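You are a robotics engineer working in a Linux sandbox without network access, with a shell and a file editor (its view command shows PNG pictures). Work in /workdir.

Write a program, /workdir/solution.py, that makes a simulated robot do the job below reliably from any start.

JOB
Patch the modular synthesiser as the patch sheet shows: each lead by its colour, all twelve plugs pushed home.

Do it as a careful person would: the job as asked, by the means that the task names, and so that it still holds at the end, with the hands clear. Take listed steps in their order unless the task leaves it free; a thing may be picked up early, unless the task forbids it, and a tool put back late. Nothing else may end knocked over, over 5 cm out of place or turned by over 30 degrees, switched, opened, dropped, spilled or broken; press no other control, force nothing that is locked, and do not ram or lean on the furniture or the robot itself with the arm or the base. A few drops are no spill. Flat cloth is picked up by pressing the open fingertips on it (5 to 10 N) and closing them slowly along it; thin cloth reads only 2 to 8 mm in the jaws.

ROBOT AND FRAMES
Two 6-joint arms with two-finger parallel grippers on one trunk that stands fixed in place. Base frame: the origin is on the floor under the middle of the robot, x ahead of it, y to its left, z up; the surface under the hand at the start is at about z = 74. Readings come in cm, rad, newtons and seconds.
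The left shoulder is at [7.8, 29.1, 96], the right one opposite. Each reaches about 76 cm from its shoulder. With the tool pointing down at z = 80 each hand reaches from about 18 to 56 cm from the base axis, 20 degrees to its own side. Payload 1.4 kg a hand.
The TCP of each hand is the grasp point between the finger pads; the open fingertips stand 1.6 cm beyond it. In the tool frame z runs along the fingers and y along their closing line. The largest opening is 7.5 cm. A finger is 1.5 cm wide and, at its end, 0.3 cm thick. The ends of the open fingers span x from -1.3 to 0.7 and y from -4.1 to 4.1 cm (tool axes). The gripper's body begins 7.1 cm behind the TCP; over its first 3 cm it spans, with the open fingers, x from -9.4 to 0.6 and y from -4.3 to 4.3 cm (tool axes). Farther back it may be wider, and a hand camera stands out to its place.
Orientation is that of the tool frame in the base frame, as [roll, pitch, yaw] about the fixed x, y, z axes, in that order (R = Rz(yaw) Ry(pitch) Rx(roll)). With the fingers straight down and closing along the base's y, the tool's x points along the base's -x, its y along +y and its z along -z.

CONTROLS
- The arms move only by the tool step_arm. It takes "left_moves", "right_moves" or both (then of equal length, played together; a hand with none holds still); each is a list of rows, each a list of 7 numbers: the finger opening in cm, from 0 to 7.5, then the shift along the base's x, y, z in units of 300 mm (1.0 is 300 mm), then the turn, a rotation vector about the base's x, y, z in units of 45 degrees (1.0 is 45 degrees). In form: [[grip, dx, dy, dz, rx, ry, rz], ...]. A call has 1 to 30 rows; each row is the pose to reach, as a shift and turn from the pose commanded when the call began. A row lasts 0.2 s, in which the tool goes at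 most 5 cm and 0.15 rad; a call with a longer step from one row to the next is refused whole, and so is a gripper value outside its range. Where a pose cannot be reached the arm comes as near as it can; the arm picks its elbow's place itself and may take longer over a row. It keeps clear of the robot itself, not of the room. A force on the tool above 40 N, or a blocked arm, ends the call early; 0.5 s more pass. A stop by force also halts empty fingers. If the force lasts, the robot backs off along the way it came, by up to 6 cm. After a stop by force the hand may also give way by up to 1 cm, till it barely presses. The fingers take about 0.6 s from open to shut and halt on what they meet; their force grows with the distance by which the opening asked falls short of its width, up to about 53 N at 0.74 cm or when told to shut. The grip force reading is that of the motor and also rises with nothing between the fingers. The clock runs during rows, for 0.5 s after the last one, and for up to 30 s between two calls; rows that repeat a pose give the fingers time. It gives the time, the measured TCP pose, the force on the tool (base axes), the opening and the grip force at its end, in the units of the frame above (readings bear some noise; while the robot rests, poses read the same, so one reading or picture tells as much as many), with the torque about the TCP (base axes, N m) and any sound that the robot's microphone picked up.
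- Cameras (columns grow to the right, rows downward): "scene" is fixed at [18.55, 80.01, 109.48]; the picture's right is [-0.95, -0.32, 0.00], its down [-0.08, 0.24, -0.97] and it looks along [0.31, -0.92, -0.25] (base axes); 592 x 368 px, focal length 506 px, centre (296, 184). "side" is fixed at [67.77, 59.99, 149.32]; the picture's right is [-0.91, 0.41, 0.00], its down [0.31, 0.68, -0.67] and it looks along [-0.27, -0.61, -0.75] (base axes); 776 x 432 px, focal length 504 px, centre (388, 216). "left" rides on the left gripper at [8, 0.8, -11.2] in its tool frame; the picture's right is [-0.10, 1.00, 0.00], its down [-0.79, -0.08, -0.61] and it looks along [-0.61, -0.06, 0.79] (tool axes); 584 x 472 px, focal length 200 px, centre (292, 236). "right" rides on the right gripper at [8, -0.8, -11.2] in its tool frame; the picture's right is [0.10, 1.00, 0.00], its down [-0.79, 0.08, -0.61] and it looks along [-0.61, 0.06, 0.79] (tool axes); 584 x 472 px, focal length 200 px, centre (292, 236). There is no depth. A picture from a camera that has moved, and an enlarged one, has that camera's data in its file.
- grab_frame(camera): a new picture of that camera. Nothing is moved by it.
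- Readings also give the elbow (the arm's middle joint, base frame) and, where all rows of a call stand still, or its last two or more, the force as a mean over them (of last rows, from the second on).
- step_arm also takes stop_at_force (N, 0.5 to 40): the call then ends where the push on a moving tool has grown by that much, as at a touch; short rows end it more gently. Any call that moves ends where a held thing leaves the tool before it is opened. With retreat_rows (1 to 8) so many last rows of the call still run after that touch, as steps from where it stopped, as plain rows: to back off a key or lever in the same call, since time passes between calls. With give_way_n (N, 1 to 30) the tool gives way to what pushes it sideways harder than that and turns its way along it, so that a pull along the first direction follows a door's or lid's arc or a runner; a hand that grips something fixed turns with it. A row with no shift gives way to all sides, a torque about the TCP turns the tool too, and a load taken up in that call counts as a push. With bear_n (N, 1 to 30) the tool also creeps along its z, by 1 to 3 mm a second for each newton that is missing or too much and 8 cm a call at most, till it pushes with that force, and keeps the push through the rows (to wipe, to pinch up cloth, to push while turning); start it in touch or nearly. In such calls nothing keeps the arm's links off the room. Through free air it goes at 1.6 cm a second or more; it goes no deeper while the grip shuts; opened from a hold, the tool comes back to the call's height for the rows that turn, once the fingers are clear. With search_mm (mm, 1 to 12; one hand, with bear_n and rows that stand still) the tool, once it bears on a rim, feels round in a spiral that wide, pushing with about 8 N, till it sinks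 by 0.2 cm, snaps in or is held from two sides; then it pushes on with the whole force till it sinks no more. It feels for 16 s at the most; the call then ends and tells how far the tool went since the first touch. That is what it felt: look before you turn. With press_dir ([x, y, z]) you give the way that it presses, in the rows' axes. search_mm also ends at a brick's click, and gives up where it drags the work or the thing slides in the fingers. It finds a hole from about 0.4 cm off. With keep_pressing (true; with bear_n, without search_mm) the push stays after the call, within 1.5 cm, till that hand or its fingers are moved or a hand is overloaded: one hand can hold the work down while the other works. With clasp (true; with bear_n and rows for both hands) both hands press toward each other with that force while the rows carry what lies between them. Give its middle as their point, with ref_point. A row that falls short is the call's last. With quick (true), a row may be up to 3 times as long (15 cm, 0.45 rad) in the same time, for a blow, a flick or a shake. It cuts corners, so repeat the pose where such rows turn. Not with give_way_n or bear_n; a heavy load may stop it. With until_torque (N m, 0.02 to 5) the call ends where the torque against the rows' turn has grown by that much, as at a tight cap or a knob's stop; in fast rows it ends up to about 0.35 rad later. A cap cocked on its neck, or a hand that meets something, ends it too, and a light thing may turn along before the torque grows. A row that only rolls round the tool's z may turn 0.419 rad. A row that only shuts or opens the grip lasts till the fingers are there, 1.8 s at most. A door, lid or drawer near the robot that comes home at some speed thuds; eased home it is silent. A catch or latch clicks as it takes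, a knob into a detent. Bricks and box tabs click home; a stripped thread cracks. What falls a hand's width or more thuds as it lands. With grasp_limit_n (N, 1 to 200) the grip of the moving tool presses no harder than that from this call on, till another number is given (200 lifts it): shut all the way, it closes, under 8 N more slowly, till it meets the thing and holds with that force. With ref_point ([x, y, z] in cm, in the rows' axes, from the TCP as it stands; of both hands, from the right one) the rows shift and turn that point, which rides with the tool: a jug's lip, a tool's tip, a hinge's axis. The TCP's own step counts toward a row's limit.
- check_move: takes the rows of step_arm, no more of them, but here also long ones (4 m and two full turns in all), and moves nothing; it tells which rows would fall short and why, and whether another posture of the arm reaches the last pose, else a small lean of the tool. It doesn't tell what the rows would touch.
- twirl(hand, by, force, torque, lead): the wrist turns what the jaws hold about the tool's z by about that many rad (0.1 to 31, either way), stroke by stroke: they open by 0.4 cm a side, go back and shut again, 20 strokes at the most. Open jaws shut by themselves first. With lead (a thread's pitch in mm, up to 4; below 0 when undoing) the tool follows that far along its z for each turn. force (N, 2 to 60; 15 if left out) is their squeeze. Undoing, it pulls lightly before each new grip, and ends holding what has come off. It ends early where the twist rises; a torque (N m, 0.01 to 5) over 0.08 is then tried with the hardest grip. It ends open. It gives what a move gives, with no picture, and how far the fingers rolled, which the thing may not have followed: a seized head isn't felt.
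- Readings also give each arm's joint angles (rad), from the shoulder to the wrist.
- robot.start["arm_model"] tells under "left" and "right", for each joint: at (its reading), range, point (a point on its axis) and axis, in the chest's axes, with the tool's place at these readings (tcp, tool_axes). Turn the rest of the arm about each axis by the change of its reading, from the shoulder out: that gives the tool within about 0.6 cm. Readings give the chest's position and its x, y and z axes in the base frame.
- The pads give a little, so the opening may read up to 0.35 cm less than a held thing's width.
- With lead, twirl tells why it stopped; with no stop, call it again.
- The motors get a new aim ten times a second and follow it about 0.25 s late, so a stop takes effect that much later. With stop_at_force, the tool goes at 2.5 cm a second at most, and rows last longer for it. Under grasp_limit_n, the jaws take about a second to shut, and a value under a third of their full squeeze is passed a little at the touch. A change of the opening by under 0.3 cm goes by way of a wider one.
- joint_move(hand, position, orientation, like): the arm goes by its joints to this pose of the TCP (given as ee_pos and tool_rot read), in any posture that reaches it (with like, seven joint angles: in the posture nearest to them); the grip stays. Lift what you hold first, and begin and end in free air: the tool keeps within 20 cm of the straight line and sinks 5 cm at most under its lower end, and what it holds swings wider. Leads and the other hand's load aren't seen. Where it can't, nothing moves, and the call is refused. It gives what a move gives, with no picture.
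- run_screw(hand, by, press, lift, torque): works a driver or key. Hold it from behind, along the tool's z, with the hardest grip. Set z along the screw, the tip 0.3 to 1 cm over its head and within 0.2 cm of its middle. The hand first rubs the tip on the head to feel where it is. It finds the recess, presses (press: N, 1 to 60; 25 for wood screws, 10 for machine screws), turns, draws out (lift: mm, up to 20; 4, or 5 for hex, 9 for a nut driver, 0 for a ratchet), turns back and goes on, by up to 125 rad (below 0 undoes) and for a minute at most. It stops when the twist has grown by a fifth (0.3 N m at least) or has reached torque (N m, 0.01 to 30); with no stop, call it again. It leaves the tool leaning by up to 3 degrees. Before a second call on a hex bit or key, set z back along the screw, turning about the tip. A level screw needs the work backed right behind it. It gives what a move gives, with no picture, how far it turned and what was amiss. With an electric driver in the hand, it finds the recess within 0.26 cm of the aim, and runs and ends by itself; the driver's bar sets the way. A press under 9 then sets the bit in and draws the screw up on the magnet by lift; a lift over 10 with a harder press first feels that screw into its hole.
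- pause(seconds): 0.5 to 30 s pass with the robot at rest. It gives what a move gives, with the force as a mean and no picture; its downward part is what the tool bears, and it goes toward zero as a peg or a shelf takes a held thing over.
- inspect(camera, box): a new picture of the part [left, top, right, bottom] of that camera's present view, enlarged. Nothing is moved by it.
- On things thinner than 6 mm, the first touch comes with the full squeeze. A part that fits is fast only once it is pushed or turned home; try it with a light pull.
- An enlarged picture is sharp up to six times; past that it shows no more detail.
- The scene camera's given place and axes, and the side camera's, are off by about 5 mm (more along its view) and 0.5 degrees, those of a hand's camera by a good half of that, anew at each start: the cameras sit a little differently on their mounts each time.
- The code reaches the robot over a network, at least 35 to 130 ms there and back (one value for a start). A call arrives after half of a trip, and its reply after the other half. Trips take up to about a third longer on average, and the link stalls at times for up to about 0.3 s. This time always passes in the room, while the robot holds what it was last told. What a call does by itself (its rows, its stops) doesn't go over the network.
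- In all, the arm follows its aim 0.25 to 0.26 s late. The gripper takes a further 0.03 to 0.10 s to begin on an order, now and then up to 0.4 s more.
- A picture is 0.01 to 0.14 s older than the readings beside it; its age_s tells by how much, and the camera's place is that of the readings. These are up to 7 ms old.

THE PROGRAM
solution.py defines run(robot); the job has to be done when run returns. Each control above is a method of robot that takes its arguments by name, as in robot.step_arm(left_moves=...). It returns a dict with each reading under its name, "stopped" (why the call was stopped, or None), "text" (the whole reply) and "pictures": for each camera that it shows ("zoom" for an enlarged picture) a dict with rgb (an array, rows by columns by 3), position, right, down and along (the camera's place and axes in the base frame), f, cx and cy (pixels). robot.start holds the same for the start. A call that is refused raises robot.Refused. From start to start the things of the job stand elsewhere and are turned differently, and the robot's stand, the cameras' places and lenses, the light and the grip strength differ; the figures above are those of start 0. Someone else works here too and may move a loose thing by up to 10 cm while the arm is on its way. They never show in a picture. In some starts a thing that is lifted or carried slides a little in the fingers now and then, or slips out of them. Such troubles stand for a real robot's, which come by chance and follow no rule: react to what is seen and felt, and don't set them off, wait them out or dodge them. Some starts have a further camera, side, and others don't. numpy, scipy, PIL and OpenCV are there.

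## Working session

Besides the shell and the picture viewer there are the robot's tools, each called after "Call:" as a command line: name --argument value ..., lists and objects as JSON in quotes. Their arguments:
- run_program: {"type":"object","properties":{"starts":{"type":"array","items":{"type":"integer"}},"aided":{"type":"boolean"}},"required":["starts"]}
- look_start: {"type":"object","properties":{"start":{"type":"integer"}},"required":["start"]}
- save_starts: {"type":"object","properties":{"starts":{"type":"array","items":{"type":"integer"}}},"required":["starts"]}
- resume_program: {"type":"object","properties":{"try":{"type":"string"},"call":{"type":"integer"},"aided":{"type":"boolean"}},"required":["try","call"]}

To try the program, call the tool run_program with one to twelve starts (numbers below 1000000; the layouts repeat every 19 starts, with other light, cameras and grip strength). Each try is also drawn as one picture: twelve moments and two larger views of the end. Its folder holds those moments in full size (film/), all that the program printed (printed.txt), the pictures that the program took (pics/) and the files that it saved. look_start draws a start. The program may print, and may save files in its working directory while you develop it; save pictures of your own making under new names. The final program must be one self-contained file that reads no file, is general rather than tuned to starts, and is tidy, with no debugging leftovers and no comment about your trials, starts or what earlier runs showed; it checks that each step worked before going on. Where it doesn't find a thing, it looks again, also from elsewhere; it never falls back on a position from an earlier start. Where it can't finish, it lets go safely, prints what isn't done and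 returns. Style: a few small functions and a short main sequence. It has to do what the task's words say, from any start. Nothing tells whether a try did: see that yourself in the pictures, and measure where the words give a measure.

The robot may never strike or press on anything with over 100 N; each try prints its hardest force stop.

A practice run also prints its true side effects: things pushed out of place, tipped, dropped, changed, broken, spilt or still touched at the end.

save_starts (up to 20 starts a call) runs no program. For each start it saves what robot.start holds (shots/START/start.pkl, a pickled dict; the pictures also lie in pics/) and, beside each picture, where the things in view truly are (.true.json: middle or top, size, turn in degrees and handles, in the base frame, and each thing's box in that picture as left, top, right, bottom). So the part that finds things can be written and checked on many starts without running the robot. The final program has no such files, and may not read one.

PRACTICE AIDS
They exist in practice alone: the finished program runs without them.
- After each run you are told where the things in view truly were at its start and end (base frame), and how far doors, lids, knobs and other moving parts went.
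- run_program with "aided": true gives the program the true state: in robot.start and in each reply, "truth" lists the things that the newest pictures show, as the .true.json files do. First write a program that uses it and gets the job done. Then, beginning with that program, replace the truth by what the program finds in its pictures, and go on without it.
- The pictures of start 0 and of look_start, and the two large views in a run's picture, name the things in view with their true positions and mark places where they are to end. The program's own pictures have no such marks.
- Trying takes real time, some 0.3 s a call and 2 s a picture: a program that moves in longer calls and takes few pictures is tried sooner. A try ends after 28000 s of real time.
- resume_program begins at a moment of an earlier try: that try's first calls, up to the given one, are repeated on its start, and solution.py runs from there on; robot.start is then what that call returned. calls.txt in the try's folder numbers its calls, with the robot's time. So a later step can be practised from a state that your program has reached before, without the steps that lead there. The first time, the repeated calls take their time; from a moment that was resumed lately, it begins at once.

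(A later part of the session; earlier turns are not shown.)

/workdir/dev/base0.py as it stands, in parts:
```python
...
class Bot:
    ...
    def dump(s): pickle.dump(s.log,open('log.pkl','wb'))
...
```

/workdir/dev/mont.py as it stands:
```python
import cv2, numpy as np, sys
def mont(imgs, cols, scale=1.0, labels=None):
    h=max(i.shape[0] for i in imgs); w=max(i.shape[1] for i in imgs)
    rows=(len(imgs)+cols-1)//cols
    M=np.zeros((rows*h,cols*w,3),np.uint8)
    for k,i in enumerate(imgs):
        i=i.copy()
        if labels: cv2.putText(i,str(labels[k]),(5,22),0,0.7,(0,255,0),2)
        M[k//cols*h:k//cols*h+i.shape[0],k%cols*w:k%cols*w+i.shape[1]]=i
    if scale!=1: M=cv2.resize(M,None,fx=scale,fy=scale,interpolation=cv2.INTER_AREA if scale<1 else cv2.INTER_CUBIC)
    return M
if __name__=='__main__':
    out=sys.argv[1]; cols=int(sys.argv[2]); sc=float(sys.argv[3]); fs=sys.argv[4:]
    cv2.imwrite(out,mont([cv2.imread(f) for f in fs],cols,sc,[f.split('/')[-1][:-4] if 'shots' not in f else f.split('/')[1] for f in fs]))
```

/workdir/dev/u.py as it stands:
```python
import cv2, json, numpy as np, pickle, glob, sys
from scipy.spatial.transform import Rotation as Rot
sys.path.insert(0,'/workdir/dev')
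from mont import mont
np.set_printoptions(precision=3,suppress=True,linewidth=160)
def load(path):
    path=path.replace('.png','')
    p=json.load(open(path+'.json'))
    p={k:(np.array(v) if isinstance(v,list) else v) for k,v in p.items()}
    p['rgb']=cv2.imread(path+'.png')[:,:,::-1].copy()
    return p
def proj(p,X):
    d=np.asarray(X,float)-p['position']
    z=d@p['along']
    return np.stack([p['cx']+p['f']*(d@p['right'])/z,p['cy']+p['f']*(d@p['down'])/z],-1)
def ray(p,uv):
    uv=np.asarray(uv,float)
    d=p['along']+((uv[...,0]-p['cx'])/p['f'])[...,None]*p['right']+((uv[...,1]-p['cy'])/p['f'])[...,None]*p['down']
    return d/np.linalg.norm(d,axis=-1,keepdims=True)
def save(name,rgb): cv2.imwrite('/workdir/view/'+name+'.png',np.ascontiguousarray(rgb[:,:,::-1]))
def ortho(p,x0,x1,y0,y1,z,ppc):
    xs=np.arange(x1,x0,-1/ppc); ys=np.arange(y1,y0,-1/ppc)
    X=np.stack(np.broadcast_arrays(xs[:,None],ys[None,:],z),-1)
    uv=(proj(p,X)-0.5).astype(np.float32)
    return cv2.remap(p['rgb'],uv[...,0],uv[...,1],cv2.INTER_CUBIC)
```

Call:
run_program --starts '[0,19]' --aided true

```text
start 0: the program ran to its end; ended at 50 s after 68 calls; force stops 0; side effects: none; picture: runs/005_start0/film.png
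truly, at the start (base frame, cm): red patch lead middle [33.1, 4.4, 74.3]; red plug middle [33.0, 17.6, 74.6], turned 1.0 degrees; red plug middle [33.1, -8.8, 74.6], turned 180.0 degrees; yellow patch lead middle [36.3, -0.7, 74.3]; yellow plug middle [37.4, 15.4, 74.6], turned 176.0 degrees; yellow plug middle [35.4, -16.9, 74.6], turned -3.0 degrees; blue patch lead middle [39.9, 3.8, 74.3]; blue plug middle [39.6, 22.0, 74.6], turned -179.0 degrees; blue plug middle [40.4, -14.4, 74.6], turned 2.0 degrees; green patch lead middle [70.3, 8.0, 74.3]; green plug middle [70.2, 22.2, 74.6], turned 0.0 degrees; green plug middle [70.2, -6.2, 74.6], turned 180.0 degrees; purple patch lead middle [44.5, 6.1, 74.3]; purple plug middle [44.9, 25.3, 74.6], turned 177.0 degrees; purple plug middle [44.1, -13.0, 74.6], turned 0.0 degrees; orange patch lead middle [65.2, 2.6, 74.3]
truly, at the end (base frame, cm): red patch lead middle [33.1, 4.4, 74.3]; red plug middle [33.0, 17.6, 74.6], turned 1.0 degrees; red plug middle [33.1, -8.8, 74.6], turned 180.0 degrees; yellow patch lead middle [36.3, -0.7, 74.3]; yellow plug middle [37.4, 15.4, 74.6], turned 176.0 degrees; yellow plug middle [35.4, -16.9, 74.6], turned -3.0 degrees; blue patch lead middle [39.9, 3.8, 74.3]; blue plug middle [39.6, 22.0, 74.6], turned -179.0 degrees; blue plug middle [40.4, -14.4, 74.6], turned 2.0 degrees; green patch lead middle [70.3, 8.0, 74.3]; green plug middle [70.2, 22.2, 74.6], turned 0.0 degrees; green plug middle [70.2, -6.2, 74.6], turned 180.0 degrees; purple patch lead middle [44.5, 6.1, 74.3]; purple plug middle [44.9, 25.3, 74.6], turned 177.0 degrees; purple plug middle [44.1, -13.0, 74.6], turned 0.0 degrees; orange patch lead middle [65.2, 2.6, 74.3]
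left at [42.04 15.13 94.92] err [ 0.04  0.13 -0.08] [ 0.21  0.29 -0.09] F [-1.4, 0.1, 0.2] w 2.46
left at [45.   24.94 90.04] err [ 0.   -0.06  0.04] [-0.35  0.    0.08] F [0.0, -0.1, 0.9] w 2.46
left at [50.17 10.02 90.2 ] err [0.17 0.02 0.2 ] [-0.02 -0.61  0.07] F [-2.1, 0.9, -0.7] w 2.46
left at [53.93 21.99 87.62] err [-0.07 -0.01 -0.38] [0.02 0.53 0.12] F [1.1, -0.2, -0.7] w 2.46
left at [53.89 22.15 83.81] err [-0.11  0.15 -0.19] [ 0.3   0.01 -0.31] F [-0.6, -0.3, 1.1] w 2.46
left at [54.06 22.11 87.96] err [ 0.06  0.11 -0.04] [ 0.05  0.18 -0.24] F [-0.1, 0.1, -0.6] w 2.46
left at [53.97 10.01 85.91] err [-0.03  0.01 -0.09] [-0.14  0.25  0.22] F [-0.6, 0.1, 0.9] w 2.46
left at [54.   -0.09 86.01] err [ 0.   -0.09  0.01] [ 0.2   0.03 -0.41] F [-1.5, 1.1, 0.1] w 2.46
left at [53.92 15.11 85.58] err [-0.08  0.11 -0.42] [ 0.4   0.7  -0.07] F [1.8, -0.8, -1.6] w 2.46
left at [42.11 15.08 90.24] err [0.11 0.08 0.24] [ 0.21 -0.23  0.03] F [-1.7, 0.9, 0.0] w 2.46
left at [36.08 17.96 84.12] err [ 0.08 -0.04  0.12] [ 0.11 -0.44 -0.22] F [1.7, 0.3, -0.1] w 2.46
left at [36.01 17.97 81.89] err [ 0.01 -0.03 -0.11] [ 0.2   0.28 -0.06] F [-0.8, 2.7, 0.4] w 2.46
left at [42.05 25.   81.95] err [ 0.05  0.   -0.05] [ 0.08  0.08 -0.17] F [-1.2, 0.5, 0.4] w 2.46
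left at [42.04 15.11 90.  ] err [0.04 0.11 0.  ] [ 0.21 -0.11 -0.03] F [3.4, -1.3, -0.1] w 2.46
left at [36.06 18.08 84.22] err [0.06 0.08 0.22] [ 0.34 -0.38  0.59] F [-0.5, -0.4, 0.1] w 2.46
left at [36.06 17.99 83.95] err [ 0.06 -0.01 -0.05] [ 0.03 -0.03 -0.08] F [-1.7, -0.5, 1.0] w 2.46
left at [42.15 14.95 89.87] err [ 0.15 -0.05 -0.13] [-0.32  0.52 -0.09] F [0.6, 0.4, 1.2] w 2.46

start 19: the program ran to its end; ended at 48 s after 68 calls; force stops 0; side effects: none; picture: runs/005_start19/film.png
truly, at the start (base frame, cm): red patch lead middle [33.1, 4.4, 74.3]; red plug middle [33.0, 17.6, 74.6], turned 1.0 degrees; red plug middle [33.1, -8.8, 74.6], turned 180.0 degrees; yellow patch lead middle [36.3, -0.7, 74.3]; yellow plug middle [37.4, 15.4, 74.6], turned 176.0 degrees; yellow plug middle [35.4, -16.9, 74.6], turned -3.0 degrees; blue patch lead middle [39.9, 3.8, 74.3]; blue plug middle [39.6, 22.0, 74.6], turned -179.0 degrees; blue plug middle [40.4, -14.4, 74.6], turned 2.0 degrees; green patch lead middle [70.3, 8.0, 74.3]; green plug middle [70.2, 22.2, 74.6], turned 0.0 degrees; green plug middle [70.2, -6.2, 74.6], turned 180.0 degrees; purple patch lead middle [44.5, 6.1, 74.3]; purple plug middle [44.9, 25.3, 74.6], turned 177.0 degrees; purple plug middle [44.1, -13.0, 74.6], turned 0.0 degrees; orange plug middle [65.5, -10.6, 74.6], turned 180.0 degrees
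truly, at the end (base frame, cm): red patch lead middle [33.1, 4.4, 74.3]; red plug middle [33.0, 17.6, 74.6], turned 1.0 degrees; red plug middle [33.1, -8.8, 74.6], turned 180.0 degrees; yellow patch lead middle [36.3, -0.7, 74.3]; yellow plug middle [37.4, 15.4, 74.6], turned 176.0 degrees; yellow plug middle [35.4, -16.9, 74.6], turned -3.0 degrees; blue patch lead middle [39.9, 3.8, 74.3]; blue plug middle [39.6, 22.0, 74.6], turned -179.0 degrees; blue plug middle [40.4, -14.4, 74.6], turned 2.0 degrees; green patch lead middle [70.3, 8.0, 74.3]; green plug middle [70.2, 22.2, 74.6], turned 0.0 degrees; green plug middle [70.2, -6.2, 74.6], turned 180.0 degrees; purple patch lead middle [44.5, 6.1, 74.3]; purple plug middle [44.9, 25.3, 74.6], turned 177.0 degrees; purple plug middle [44.1, -13.0, 74.6], turned 0.0 degrees; orange plug middle [65.5, -10.6, 74.6], turned 180.0 degrees
left at [42.03 14.98 94.97] err [ 0.03 -0.02 -0.03] [0.09 0.   0.32] F [-0.1, 0.5, -0.8] w 2.47
left at [44.94 25.05 90.05] err [-0.06  0.05  0.05] [-0.09  0.18 -0.29] F [1.5, 0.0, -0.2] w 2.47
left at [49.99 10.14 89.91] err [-0.01  0.14 -0.09] [-0.06 -0.21 -0.03] F [-1.3, 1.5, 0.0] w 2.47
left at [53.85 21.99 87.31] err [-0.15 -0.01 -0.69] [0.19 0.7  0.23] F [0.9, -0.4, 0.5] w 2.47
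left at [53.93 21.99 83.83] err [-0.07 -0.01 -0.17] [ 0.05  0.18 -0.24] F [0.0, -0.6, 0.2] w 2.47
left at [54.16 22.03 87.94] err [ 0.16  0.03 -0.06] [ 0.05  0.01 -0.01] F [-0.3, 0.6, -1.9] w 2.47
left at [54.02  9.97 85.94] err [ 0.02 -0.03 -0.06] [ 0.29 -0.09  0.04] F [-0.8, 2.0, 0.8] w 2.47
left at [54.07 -0.3  86.26] err [ 0.07 -0.3   0.26] [-0.41 -0.22 -0.31] F [-0.4, 0.5, -0.5] w 2.47
left at [53.92 14.99 85.36] err [-0.08 -0.01 -0.64] [ 0.19  1.17 -0.3 ] F [-0.5, 0.6, -0.8] w 2.47
left at [42.01 15.07 89.96] err [ 0.01  0.07 -0.04] [ 0.38  0.57 -0.09] F [-1.1, 1.2, -0.6] w 2.47
left at [36.   17.94 84.  ] err [ 0.   -0.06  0.  ] [-0.11 -0.38  0.01] F [2.2, -0.7, -0.6] w 2.47
left at [35.97 17.98 81.95] err [-0.03 -0.02 -0.05] [-0.21  0.18 -0.  ] F [-1.7, 0.8, 0.7] w 2.47
left at [42.06 24.97 82.04] err [ 0.06 -0.03  0.04] [ 0.19 -0.23 -0.23] F [-1.7, -0.6, 0.5] w 2.47
left at [42.15 15.08 90.05] err [0.15 0.08 0.05] [ 0.09  0.11 -0.09] F [1.6, -0.2, 0.0] w 2.47
left at [36.2  18.11 84.25] err [0.2  0.11 0.25] [ 0.2  -0.53  0.82] F [0.1, 0.2, 0.0] w 2.47
left at [36.14 18.06 84.06] err [0.14 0.06 0.06] [ 0.43 -0.41 -0.02] F [-0.5, -1.6, 0.3] w 2.47
left at [42.08 14.98 90.13] err [ 0.08 -0.02  0.13] [-0.32  0.4  -0.09] F [-1.4, 0.6, 0.6] w 2.47
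```

```bash
cd /workdir; python3 - <<'E'
import sys; sys.path.insert(0,'dev')
from u import *
d=sorted(glob.glob('runs/*start0/log.pkl'))[-1]
L=pickle.load(open(d,'rb'))
save('a',mont([e['pic']['rgb'] for e in L],7,0.47,[e['tag'] for e in L]))
E
```

```text
(no output)
```

View /workdir/view/a.png

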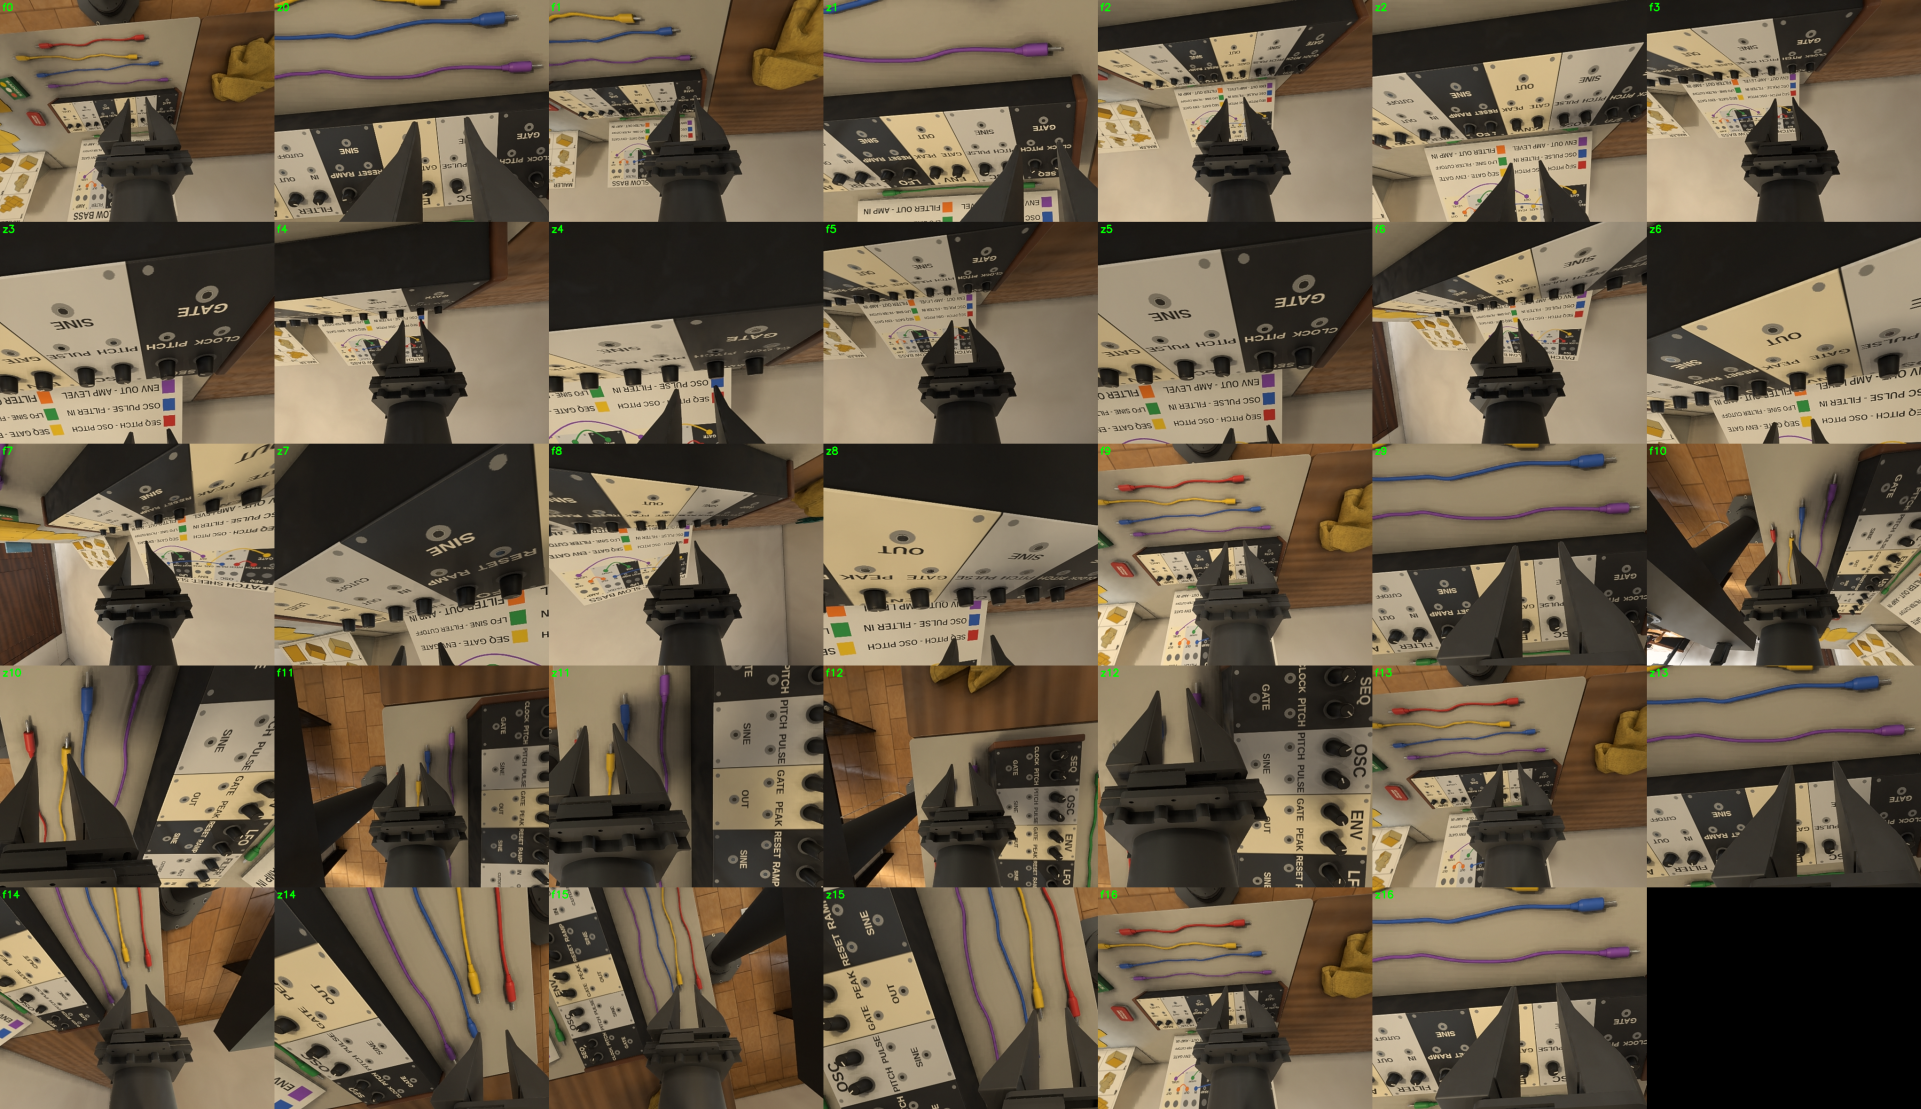

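```bash
cd /workdir; cat > dev/reg.py <<'E'
import numpy as np, cv2
from scipy.spatial.transform import Rotation as Rot
DARK=(0,3)
def panel_edges():
    """points on the panel's printed edges and, for each, the direction to the brighter side (panel frame)"""
    P,N,K=[],[],[]
    def circle(x,y,r,sign,n,kind):
        for a in np.arange(n)*2*np.pi/n:
            e=np.array([np.cos(a),np.sin(a),0]); P.append(np.array([x,y,0])+r*e); N.append(sign*e); K.append(kind)
    for m in range(6):
        y=17.5-7*m; s=-1 if m in DARK else 1
        for dx,dy in ((0,1.75),(0,-1.75),(-3.4,0)):
            circle(dx,y+dy,0.22,1,8,1); circle(dx,y+dy,0.53,s,12,1)
        for dx in (7.5,-5.085):
            for dy in (2.71,-2.71): circle(dx,y+dy,0.225,s,6,1)
        for t in np.arange(-3,3.1,0.5):
            P.append([-5.52,y+t,0]); N.append([1,0,0]); K.append(0 if s>0 else 2)
            if s>0: P.append([7.93,y+t,0]); N.append([-1,0,0]); K.append(2)
    for y,s in ((14,-1),(0,1),(-7,-1),(-21,1)):
        for x in np.arange(-5.2,7.8,0.4): P.append([x,y,0]); N.append([0,s,0]); K.append(0)
    return np.array(P,float),np.array(N,float),np.array(K)
EP,EN,EK=panel_edges()
def axes(p): return np.stack([p['right'],p['down'],p['along']],1)
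def pix(p,Xc): return np.stack([p['cx']+p['f']*Xc[...,0]/np.maximum(Xc[...,2],1e-3),p['cy']+p['f']*Xc[...,1]/np.maximum(Xc[...,2],1e-3)],-1)
def sample(img,uv):
    sh=uv.shape[:-1]; m=(uv.reshape(-1,sh[-1],2)-0.5).astype(np.float32)
    return cv2.remap(img,m,None,cv2.INTER_LINEAR,borderMode=cv2.BORDER_CONSTANT,borderValue=0).reshape(sh+img.shape[2:])
def normals(p,Xc,Tc,Nc):
    a=pix(p,Xc); t=pix(p,Xc+.01*Tc)-a; n=np.stack([t[:,1],-t[:,0]],1); n/=np.linalg.norm(n,axis=1,keepdims=True)+1e-12
    return n*np.sign(((pix(p,Xc+.01*Nc)-a)*n).sum(1,keepdims=True))
def moved(X,w,pivot):
    Rm=Rot.from_rotvec(w[...,:3]).as_matrix()
    return (X-pivot)@np.swapaxes(Rm,-1,-2)+pivot+w[...,None,3:]
def register(p,R0,t0,pivot,sig_r=0.06,sig_t=0.6,coarse=True,seed=0):
    """R0,t0: panel->camera guess. returns R,t,info"""
    g=np.log(p['rgb'].astype(np.float32).mean(2)+25); H,W=g.shape
    R,t=R0.copy(),t0.copy(); rng=np.random.default_rng(seed)
    ET=np.cross(EN,[0,0,1.])
    sig=np.array([sig_r]*3+[sig_t]*3)
    def apply(w):
        Q=Rot.from_rotvec(w[:3]).as_matrix(); return Q@R0,Q@(t0-pivot)+pivot+w[3:]
    w=np.zeros(6)
    if coarse:
        X=EP@R0.T+t0; uv=pix(p,X); m=p['f']*0.1
        k=(X[:,2]>2)&(uv>-m).all(1)&(uv<[W+m,H+m]).all(1)&(EK<2)
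        X=X[k]; n=normals(p,X,ET[k]@R0.T,EN[k]@R0.T); cov=np.diag(sig**2)
        for it,blur in enumerate(np.geomspace(max(1.5,p['f']*sig_r/6),1.2,9)):
            gb=cv2.GaussianBlur(g,(0,0),blur); G=np.dstack(np.gradient(gb)[::-1])*blur*2.5
            G=(G/(np.linalg.norm(G,axis=2,keepdims=True)+0.25)).astype(np.float32)
            ws=rng.multivariate_normal(w,cov,1500 if it==0 else 500)
            sc=(sample(G,pix(p,moved(X,ws,pivot)))*n).sum(-1).sum(-1)
            best=ws[np.argsort(-sc)[:25]]; w=best[:8].mean(0) if it else best[0]
            d=best-w; cov=0.7*d.T@d/len(d)+0.3*cov*0.6
    gb=cv2.GaussianBlur(g,(0,0),0.8)
    for reach in (6,4,3,2,2):
        R,t=apply(w); X=EP@R.T+t; uv=pix(p,X)
        k=(X[:,2]>2)&(uv>8).all(1)&(uv<[W-8,H-8]).all(1)
        if k.sum()<20: return None
        X=X[k]; uv=uv[k]; n=normals(p,X,ET[k]@R.T,EN[k]@R.T)
        s=np.arange(-reach-1,reach+1.1,0.5); pr=sample(gb,uv[:,None]+s[:,None]*n[:,None]); d=pr[:,2:]-pr[:,:-2]; s=s[1:-1]
        i=np.clip(np.argmax(d*np.exp(-.5*(s/reach/1.5)**2),1),1,len(s)-2); r=np.arange(len(i))
        a,b,c=d[r,i-1],d[r,i],d[r,i+1]; ok=(b>=a)&(b>=c)&(b>0.03)
        off=s[i]+0.25*(a-c)/np.minimum(a-2*b+c,-1e-6); target=uv+off[:,None]*n
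        X0=EP[k]@R0.T+t0; wt=ok*np.minimum(b/0.1,1)*np.where(EK[k]==2,.2,1)
        for _ in range(4):
            res=((pix(p,moved(X0,w+np.vstack([np.zeros(6),np.eye(6)*1e-4]),pivot))-target)*n).sum(-1)
            J=(res[1:]-res[0]).T/1e-4; e=res[0]; ww=wt/(1+(e/(reach/4))**2)/0.5**2
            A=J.T@(J*ww[:,None])+np.diag(sig**-2.); w=w-np.linalg.solve(A,J.T@(ww*e)+w/sig**2)
    R,t=apply(w); good=ok&(abs(e)<0.8)
    return R,t,dict(w=w,good=int(good.sum()),fine=int((good&(EK[k]==1)).sum()),n=int(k.sum()),sd=np.sqrt(np.diag(np.linalg.inv(A))),rms=np.sqrt((e[good]**2).mean()),uv=uv,ok=good)
E
cat > dev/t1.py <<'E'
import sys,time; sys.path.insert(0,'dev')
from u import *; from reg import *
Rs=Rot.from_euler('z',0.012).as_matrix(); ts=np.array([54.1,8.4,79.0])
out={}
for st in ['0','19']:
  L=pickle.load(open(f'runs/005_start{st}/log.pkl','rb')); ims=[]
  for e in L:
    p=e['pic']; A=axes(p); P=np.array(e['state']['left_ee_pos']); Rt=Rot.from_euler('xyz',e['state']['left_tool_rot']).as_matrix()
    piv=A.T@(P-p['position'])
    if e['tag'][0]=='f': R,t,i=register(p,A.T@Rs,A.T@(ts-p['position']),piv)
    else: R,t,i=register(p,R,t,piv,0.01,0.3)
    At=Rs@R.T; ct=ts-At@t; Q=At@A.T; tcp=ct+At@piv
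    print(st,'%-4s'%e['tag'],i['good'],i['fine'],i['n'],'%.2f'%i['rms'],'dP',(tcp-P).round(2),'rot base',np.degrees(Rot.from_matrix(Q).as_rotvec()).round(1),'tool',np.degrees(Rt.T@Rot.from_matrix(Q).as_rotvec()).round(1),'sd',i['sd'][3:].max().round(2))
    out[st,e['tag']]=(At,ct,e['state'],A,p['position'],i['fine'])
    im=p['rgb'].copy()
    for q,o in zip(i['uv'],i['ok']): cv2.circle(im,tuple(q.astype(int).tolist()),1,(0,255,0) if o else (255,0,0),-1)
    ims.append(im)
  save('a'+st,mont(ims,7,0.47,[e['tag'] for e in L]))
pickle.dump(out,open('dev/cal.pkl','wb'))
E
time python3 dev/t1.py
```

```text
0 f0   485 288 766 0.34 dP [0.19 0.7  0.19] rot base [1.8 2.8 2. ] tool [-1.8  2.8 -2. ] sd 0.05
0 z0   369 275 605 0.36 dP [0.13 0.62 0.21] rot base [2.  2.7 2. ] tool [-2.   2.7 -2. ] sd 0.02
0 f1   489 298 746 0.36 dP [-0.18  0.33 -0.24] rot base [0.2 3.4 2. ] tool [-0.9  3.4 -1.8] sd 0.04
0 z1   415 306 563 0.33 dP [-0.25  0.33 -0.2 ] rot base [0.3 3.4 1.9] tool [-0.9  3.4 -1.7] sd 0.02
0 f2   516 342 745 0.33 dP [ 0.17  1.09 -0.86] rot base [1.2 3.  1.7] tool [-2.1  3.  -0.3] sd 0.01
0 z2   459 315 583 0.33 dP [ 0.14  1.06 -0.87] rot base [1.3 2.9 1.8] tool [-2.2  2.9 -0.3] sd 0.01
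0 f3   275 207 463 0.34 dP [ 0.13  0.47 -1.3 ] rot base [-0.4  3.6  1.3] tool [-0.9  3.6 -1. ] sd 0.01
0 z3   127 114 273 0.38 dP [ 0.1   0.45 -1.29] rot base [-0.3  3.5  1.4] tool [-1.1  3.5 -1. ] sd 0.01
0 f4   243 169 475 0.33 dP [ 0.19  0.46 -1.2 ] rot base [-0.4  3.6  1.3] tool [-0.9  3.6 -1. ] sd 0.02
0 z4   112 80 264 0.35 dP [ 0.2   0.46 -1.2 ] rot base [-0.3  3.4  1.3] tool [-1.   3.4 -0.9] sd 0.01
0 f5   267 196 458 0.33 dP [ 0.1   0.45 -1.32] rot base [-0.3  3.6  1.2] tool [-0.8  3.6 -0.9] sd 0.01
0 z5   138 125 276 0.39 dP [ 0.08  0.44 -1.31] rot base [-0.3  3.5  1.3] tool [-0.9  3.5 -0.9] sd 0.01
0 f6   396 250 671 0.36 dP [ 0.27  1.06 -1.33] rot base [0.6 3.8 2. ] tool [-1.3  3.8 -1.6] sd 0.01
0 z6   197 146 367 0.36 dP [ 0.26  1.04 -1.34] rot base [0.6 3.8 1.6] tool [-1.1  3.8 -1.4] sd 0.01
0 f7   276 168 464 0.36 dP [ 0.47  1.26 -1.5 ] rot base [1.2 3.7 1.7] tool [-1.   3.8 -1.6] sd 0.01
0 z7   216 130 370 0.38 dP [ 0.45  1.25 -1.51] rot base [1.2 3.8 1.5] tool [-0.9  3.9 -1.5] sd 0.0
0 f8   257 182 456 0.37 dP [ 0.15  0.66 -1.18] rot base [1.3 3.  0.9] tool [-2.   2.2  1.7] sd 0.01
0 z8   160 114 299 0.32 dP [ 0.2   0.65 -1.  ] rot base [1.1 2.6 0.9] tool [-1.8  1.9  1.3] sd 0.01
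0 f9   436 263 766 0.32 dP [0.21 0.79 0.23] rot base [1.8 2.9 2. ] tool [-1.8  2.9 -2. ] sd 0.03
0 z9   352 259 612 0.37 dP [0.13 0.74 0.23] rot base [2.  2.8 2.1] tool [-2.   2.8 -2. ] sd 0.01
0 f10  466 307 700 0.34 dP [0.04 1.16 0.09] rot base [1.9 2.6 2.3] tool [ 2.7  1.9 -2.3] sd 0.02
0 z10  345 263 494 0.32 dP [0.   1.16 0.15] rot base [2.  2.6 2.3] tool [ 2.7  2.  -2.3] sd 0.02
0 f11  360 271 471 0.31 dP [0.52 1.05 0.53] rot base [2.2 1.3 1.9] tool [ 2.1  2.2 -1. ] sd 0.03
0 z11  252 208 340 0.37 dP [0.53 1.03 0.54] rot base [2.3 1.3 1.9] tool [ 2.1  2.3 -1. ] sd 0.02
0 f12  344 258 453 0.31 dP [0.22 0.61 0.35] rot base [1.5 1.6 1.7] tool [ 2.2  1.5 -0.7] sd 0.02
0 z12  294 235 397 0.33 dP [0.24 0.62 0.34] rot base [1.4 1.6 1.6] tool [ 2.2  1.4 -0.6] sd 0.02
0 f13  433 267 766 0.33 dP [0.13 0.72 0.15] rot base [1.9 3.  1.8] tool [-1.9  3.  -1.8] sd 0.03
0 z13  343 254 611 0.38 dP [0.06 0.7  0.15] rot base [2.  2.9 1.8] tool [-2.   2.9 -1.8] sd 0.01
0 f14  239 177 342 0.32 dP [ 0.21  0.72 -0.01] rot base [1.9 3.3 2.1] tool [-3.5 -1.3 -2.1] sd 0.03
0 z14  250 195 345 0.31 dP [0.16 0.78 0.  ] rot base [1.6 3.2 1.9] tool [-3.4 -1.1 -1.9] sd 0.02
0 f15  389 282 516 0.35 dP [0.53 0.51 0.1 ] rot base [1.  3.9 1.7] tool [-2.7 -0.3 -3.5] sd 0.02
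0 z15  242 185 334 0.35 dP [0.51 0.52 0.2 ] rot base [1.  4.1 1.7] tool [-2.8 -0.3 -3.6] sd 0.02
0 f16  424 262 766 0.32 dP [0.22 0.88 0.18] rot base [1.7 2.9 2.3] tool [-1.6  2.9 -2.4] sd 0.03
0 z16  355 266 610 0.36 dP [0.17 0.85 0.19] rot base [1.8 2.9 2.3] tool [-1.8  2.9 -2.3] sd 0.01
19 f0   431 242 766 0.36 dP [-0.16  0.89  0.13] rot base [1.7 3.4 1.8] tool [-1.7  3.4 -1.8] sd 0.05
19 z0   343 259 577 0.36 dP [-0.33  0.81  0.14] rot base [2.  3.2 1.9] tool [-2.   3.2 -1.8] sd 0.02
19 f1   477 277 750 0.38 dP [-0.45  0.53 -0.49] rot base [0.2 4.1 1.7] tool [-0.7  4.1 -1.6] sd 0.04
19 z1   399 285 564 0.33 dP [-0.62  0.54 -0.43] rot base [0.3 3.8 1.7] tool [-0.8  3.8 -1.5] sd 0.02
19 f2   470 302 747 0.33 dP [-0.09  1.31 -1.23] rot base [1.2 3.5 1.5] tool [-1.9  3.5 -0.2] sd 0.01
19 z2   438 298 585 0.33 dP [-0.13  1.28 -1.24] rot base [1.3 3.4 1.6] tool [-2.   3.4 -0.2] sd 0.01
19 f3   257 187 473 0.35 dP [-0.02  0.63 -1.72] rot base [-0.3  4.1  1. ] tool [-0.7  4.1 -0.8] sd 0.01
19 z3   134 113 273 0.38 dP [-0.06  0.63 -1.71] rot base [-0.2  3.9  1.2] tool [-0.9  3.9 -0.8] sd 0.01
19 f4   226 146 477 0.33 dP [ 0.1   0.72 -1.57] rot base [-0.4  3.9  1. ] tool [-0.7  3.9 -0.8] sd 0.02
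19 z4   105 77 262 0.38 dP [ 0.05  0.69 -1.61] rot base [-0.3  3.9  1. ] tool [-0.7  3.9 -0.8] sd 0.02
19 f5   243 178 462 0.34 dP [ 0.01  0.66 -1.76] rot base [-0.4  4.2  0.9] tool [-0.6  4.2 -0.8] sd 0.01
19 z5   141 121 276 0.39 dP [-0.03  0.66 -1.75] rot base [-0.3  4.   1.1] tool [-0.8  4.  -0.8] sd 0.01
19 f6   348 206 678 0.36 dP [ 0.19  1.28 -1.77] rot base [0.8 4.1 1.7] tool [-1.1  4.1 -1.4] sd 0.01
19 z6   204 147 369 0.35 dP [ 0.18  1.26 -1.78] rot base [0.8 4.1 1.4] tool [-0.8  4.2 -1.3] sd 0.01
19 f7   123 51 475 0.30 dP [-1.51  1.51 -0.4 ] rot base [ 1.7 -3.8  1.8] tool [-3.2 -2.4  2. ] sd 0.01
19 z7   88 31 393 0.33 dP [-1.58  1.49 -0.37] rot base [ 1.7 -3.7  1.8] tool [-3.2 -2.4  2. ] sd 0.01
19 f8   240 169 468 0.34 dP [ 0.07  0.77 -1.4 ] rot base [1.  3.  0.8] tool [-1.7  2.3  1.4] sd 0.01
19 z8   152 109 308 0.33 dP [ 0.02  0.77 -1.39] rot base [0.9 2.9 0.7] tool [-1.6  2.2  1.4] sd 0.01
19 f9   416 251 766 0.36 dP [-0.19  0.95  0.18] rot base [1.8 3.2 1.9] tool [-1.8  3.3 -1.9] sd 0.03
19 z9   331 245 611 0.36 dP [-0.28  0.91  0.17] rot base [1.9 3.1 1.9] tool [-1.9  3.1 -1.9] sd 0.01
19 f10  433 290 702 0.35 dP [ 0.16  1.75 -0.03] rot base [2.4 2.9 2.1] tool [ 2.9  2.4 -2.1] sd 0.02
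19 z10  335 246 480 0.34 dP [0.12 1.75 0.  ] rot base [2.5 2.8 2.1] tool [ 2.8  2.5 -2.1] sd 0.02
19 f11  348 266 471 0.31 dP [0.67 1.55 0.66] rot base [2.8 1.4 1.8] tool [ 2.1  2.8 -0.9] sd 0.03
19 z11  260 206 346 0.36 dP [0.64 1.56 0.69] rot base [2.8 1.4 1.8] tool [ 2.1  2.8 -0.9] sd 0.02
19 f12  332 244 448 0.33 dP [0.41 1.16 0.47] rot base [2.  1.6 1.6] tool [ 2.2  2.  -0.5] sd 0.02
19 z12  293 224 418 0.36 dP [0.41 1.18 0.49] rot base [2.  1.7 1.5] tool [ 2.2  2.  -0.5] sd 0.02
19 f13  412 253 766 0.37 dP [-0.25  0.89  0.04] rot base [1.8 3.3 1.8] tool [-1.8  3.3 -1.8] sd 0.03
19 z13  344 255 613 0.35 dP [-0.34  0.88  0.04] rot base [2.  3.2 1.8] tool [-2.   3.2 -1.8] sd 0.01
19 f14  220 165 348 0.31 dP [ 0.06  0.36 -0.14] rot base [1.4 3.2 2. ] tool [-3.4 -0.9 -2. ] sd 0.03
19 z14  247 198 349 0.33 dP [ 0.    0.4  -0.11] rot base [1.2 3.2 1.9] tool [-3.3 -0.7 -1.9] sd 0.02
19 f15  372 264 537 0.33 dP [0.36 0.15 0.19] rot base [0.6 3.8 1.6] tool [-2.6  0.1 -3.3] sd 0.02
19 z15  245 189 338 0.36 dP [0.33 0.16 0.28] rot base [0.6 4.  1.6] tool [-2.7  0.1 -3.4] sd 0.02
19 f16  409 244 766 0.35 dP [-0.16  1.08  0.16] rot base [1.5 3.4 2.3] tool [-1.5  3.4 -2.3] sd 0.03
19 z16  342 254 609 0.35 dP [-0.25  1.06  0.14] rot base [1.7 3.2 2.2] tool [-1.7  3.2 -2.2] sd 0.01
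real	0m19.820s
user	0m20.404s
sys	0m0.646s
```

```bash
cd /workdir; cat > dev/t2.py <<'E'
import sys,time; sys.path.insert(0,'dev')
from u import *; from kin import *
out=pickle.load(open('dev/cal.pkl','rb'))
def joints(hand,p,R):
    q,_=ik(hand,p,R); sg=1 if hand=='right' else -1
    az=sg*q[0]; e=np.array([np.cos(az),np.sin(az),0]); n=np.array([-e[1],e[0],0]); Z=np.array([0,0,1.])
    d=lambda a:np.sin(a)*e+np.cos(a)*Z
    p2=SH[hand]+2*e; p4=p2+26.4*d(q[1]); p5=p4+25.225*d(q[1]+q[2]-.2402); pit=q[1]+q[2]+q[3]; W=p5+7.4*d(pit)
    return np.array([SH[hand],p2,p4,p5,W,W]),np.array([Z,n,n,n,d(pit-np.pi/2),R[:,2]])
def skew(v): return np.array([[0,-v[2],v[1]],[v[2],0,-v[0]],[-v[1],v[0],0]])
for st in ['0','19']:
 for mode in ['off','off+sag','off+sag+play']:
  J=[];Y=[];tags=[]
  for (s,tag),(At,ct,state,A,c,fine) in out.items():
    if s!=st or tag[0]!='z' or fine<60: continue
    P=np.array(state['left_ee_pos']); R=Rot.from_euler('xyz',state['left_tool_rot']).as_matrix()
    Q=At@A.T; y=np.r_[Rot.from_matrix(Q).as_rotvec(),ct+Q@(P-c)-P]
    pts,ax=joints('left',P,R)
    tw=np.c_[ax,np.cross(ax,P-pts)].T
    masses=[(1.4,(pts[1]+pts[2])/2,2),(1.0,(pts[2]+pts[3])/2,3),(.5,pts[3],3),(.4,pts[4],5),(.7,pts[4]+9*R[:,2],6)]
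    tau=np.array([sum(m*ax[j]@np.cross(x-pts[j],[0,0,-.098]) for m,x,k in masses if k>j) for j in range(6)])
    cam=np.c_[np.r_[R,-skew(P-c)@R],np.r_[0*R,R]]
    syn=np.c_[np.r_[[0,0,1],np.cross([0,0,1],P-[54,8,79])],np.r_[np.zeros((3,3)),np.eye(3)]]
    J.append(np.c_[tw,tw*tau*('sag' in mode),tw*np.tanh(tau/.05)*('play' in mode),cam,syn]); Y.append(y); tags.append(tag)
  J=np.array(J);Y=np.array(Y)
  sig=np.r_[[.03]*6,[.003]*3,[.02]*3,[.01]*6,[.005]*3,[.3]*3,.02,1,1,.5]; w=1/np.r_[[.003]*3,[.1]*3]
  Jw=(J*w[:,None]).reshape(-1,len(sig)); x=np.linalg.solve(Jw.T@Jw+np.diag(sig**-2),Jw.T@(Y*w).ravel())
  r=Y-J@x; r[:,:3]=np.degrees(r[:,:3])
  print(st,mode,'rms',np.sqrt((r**2).mean(0)),'max',abs(r).max(0))
  print('   off',np.degrees(x[:6]),'sag',np.degrees(x[6:12]),'play',np.degrees(x[12:18]),'cam',np.degrees(x[18:21]),x[21:24],'syn',np.degrees(x[24]),x[25:])
E
python3 dev/t2.py
```

```text
0 off rms [0.213 0.262 0.256 0.064 0.108 0.076] max [0.361 0.537 0.604 0.127 0.18  0.131]
   off [ 0.571  0.184  0.238  3.149  0.461 -1.588] sag [0. 0. 0. 0. 0. 0.] play [0. 0. 0. 0. 0. 0.] cam [-0.103 -0.151 -0.033] [ 0.065 -0.074 -0.388] syn -0.28077292639441 [ 1.32  -0.119 -0.207]
0 off+sag rms [0.158 0.12  0.223 0.057 0.104 0.064] max [0.241 0.357 0.453 0.112 0.193 0.123]
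   off [ 0.541 -0.901  0.191  3.165  0.517 -1.655] sag [0.    0.067 0.083 0.424 0.736 0.   ] play [0. 0. 0. 0. 0. 0.] cam [-0.083 -0.251 -0.033] [ 0.039 -0.083 -0.192] syn -0.2996415288788969 [ 1.403 -0.152 -0.162]
0 off+sag+play rms [0.15  0.113 0.216 0.052 0.104 0.059] max [0.276 0.293 0.526 0.118 0.187 0.135]
   off [ 0.573 -0.783  0.434  3.146  0.552 -1.61 ] sag [ 0.     0.074  0.009  0.189 -0.209  0.   ] play [ 0.    -0.087  0.048  0.236  0.289  0.   ] cam [-0.099 -0.233 -0.032] [ 0.058 -0.083 -0.205] syn -0.27135234218807697 [ 1.383 -0.156 -0.132]
19 off rms [0.207 0.264 0.283 0.062 0.095 0.075] max [0.361 0.519 0.666 0.111 0.191 0.146]
   off [ 0.527  0.057  0.344  3.149  0.551 -1.557] sag [0. 0. 0. 0. 0. 0.] play [0. 0. 0. 0. 0. 0.] cam [ 0.042  0.252 -0.05 ] [ 0.425  0.05  -0.329] syn -0.3771124497894555 [ 1.342 -0.059 -0.225]
19 off+sag rms [0.175 0.107 0.247 0.05  0.097 0.074] max [0.281 0.312 0.527 0.081 0.211 0.139]
   off [ 0.483 -0.553  0.064  3.104  0.621 -1.644] sag [0.    0.043 0.094 0.453 0.605 0.   ] play [0. 0. 0. 0. 0. 0.] cam [ 0.085  0.155 -0.051] [ 0.405  0.045 -0.125] syn -0.3997843000018649 [ 1.357 -0.063 -0.084]
19 off+sag+play rms [0.168 0.087 0.24  0.043 0.098 0.067] max [0.31  0.243 0.598 0.097 0.205 0.121]
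   off [ 0.519 -0.492  0.388  3.1    0.65  -1.589] sag [ 0.     0.052  0.005  0.154 -0.222  0.   ] play [ 0.    -0.055  0.043  0.284  0.26   0.   ] cam [ 0.065  0.181 -0.05 ] [ 0.428  0.046 -0.142] syn -0.36692601939834785 [ 1.341 -0.071 -0.061]
```

```bash
cd /workdir; cat > dev/t3.py <<'E'
import sys,time; sys.path.insert(0,'dev')
from u import *
out=pickle.load(open('dev/cal.pkl','rb'))
L={e['tag']:e for e in pickle.load(open('runs/005_start0/log.pkl','rb'))}
def cam(tag):
    At,ct=out['0',tag][:2]; return dict(L[tag]['pic'],position=ct,right=At[:,0],down=At[:,1],along=At[:,2])
ims=[]
ppc=50
for tag in ['z0','z1','z10','z11','z14','z15']:
    im=ortho(cam(tag),38,48,19,30,74.6,ppc)
    for k in range(11): cv2.line(im,(k*ppc,0),(k*ppc,999),(0,90,0),1); cv2.line(im,(0,k*ppc),(999,k*ppc),(0,90,0),1); cv2.putText(im,str(30-k),(k*ppc+2,12),0,.4,(255,255,0)); cv2.putText(im,str(48-k),(2,k*ppc+12),0,.4,(255,255,0))
    ims.append(im)
save('a',mont(ims,3))
E
python3 dev/t3.py
```

```text
(no output)
```

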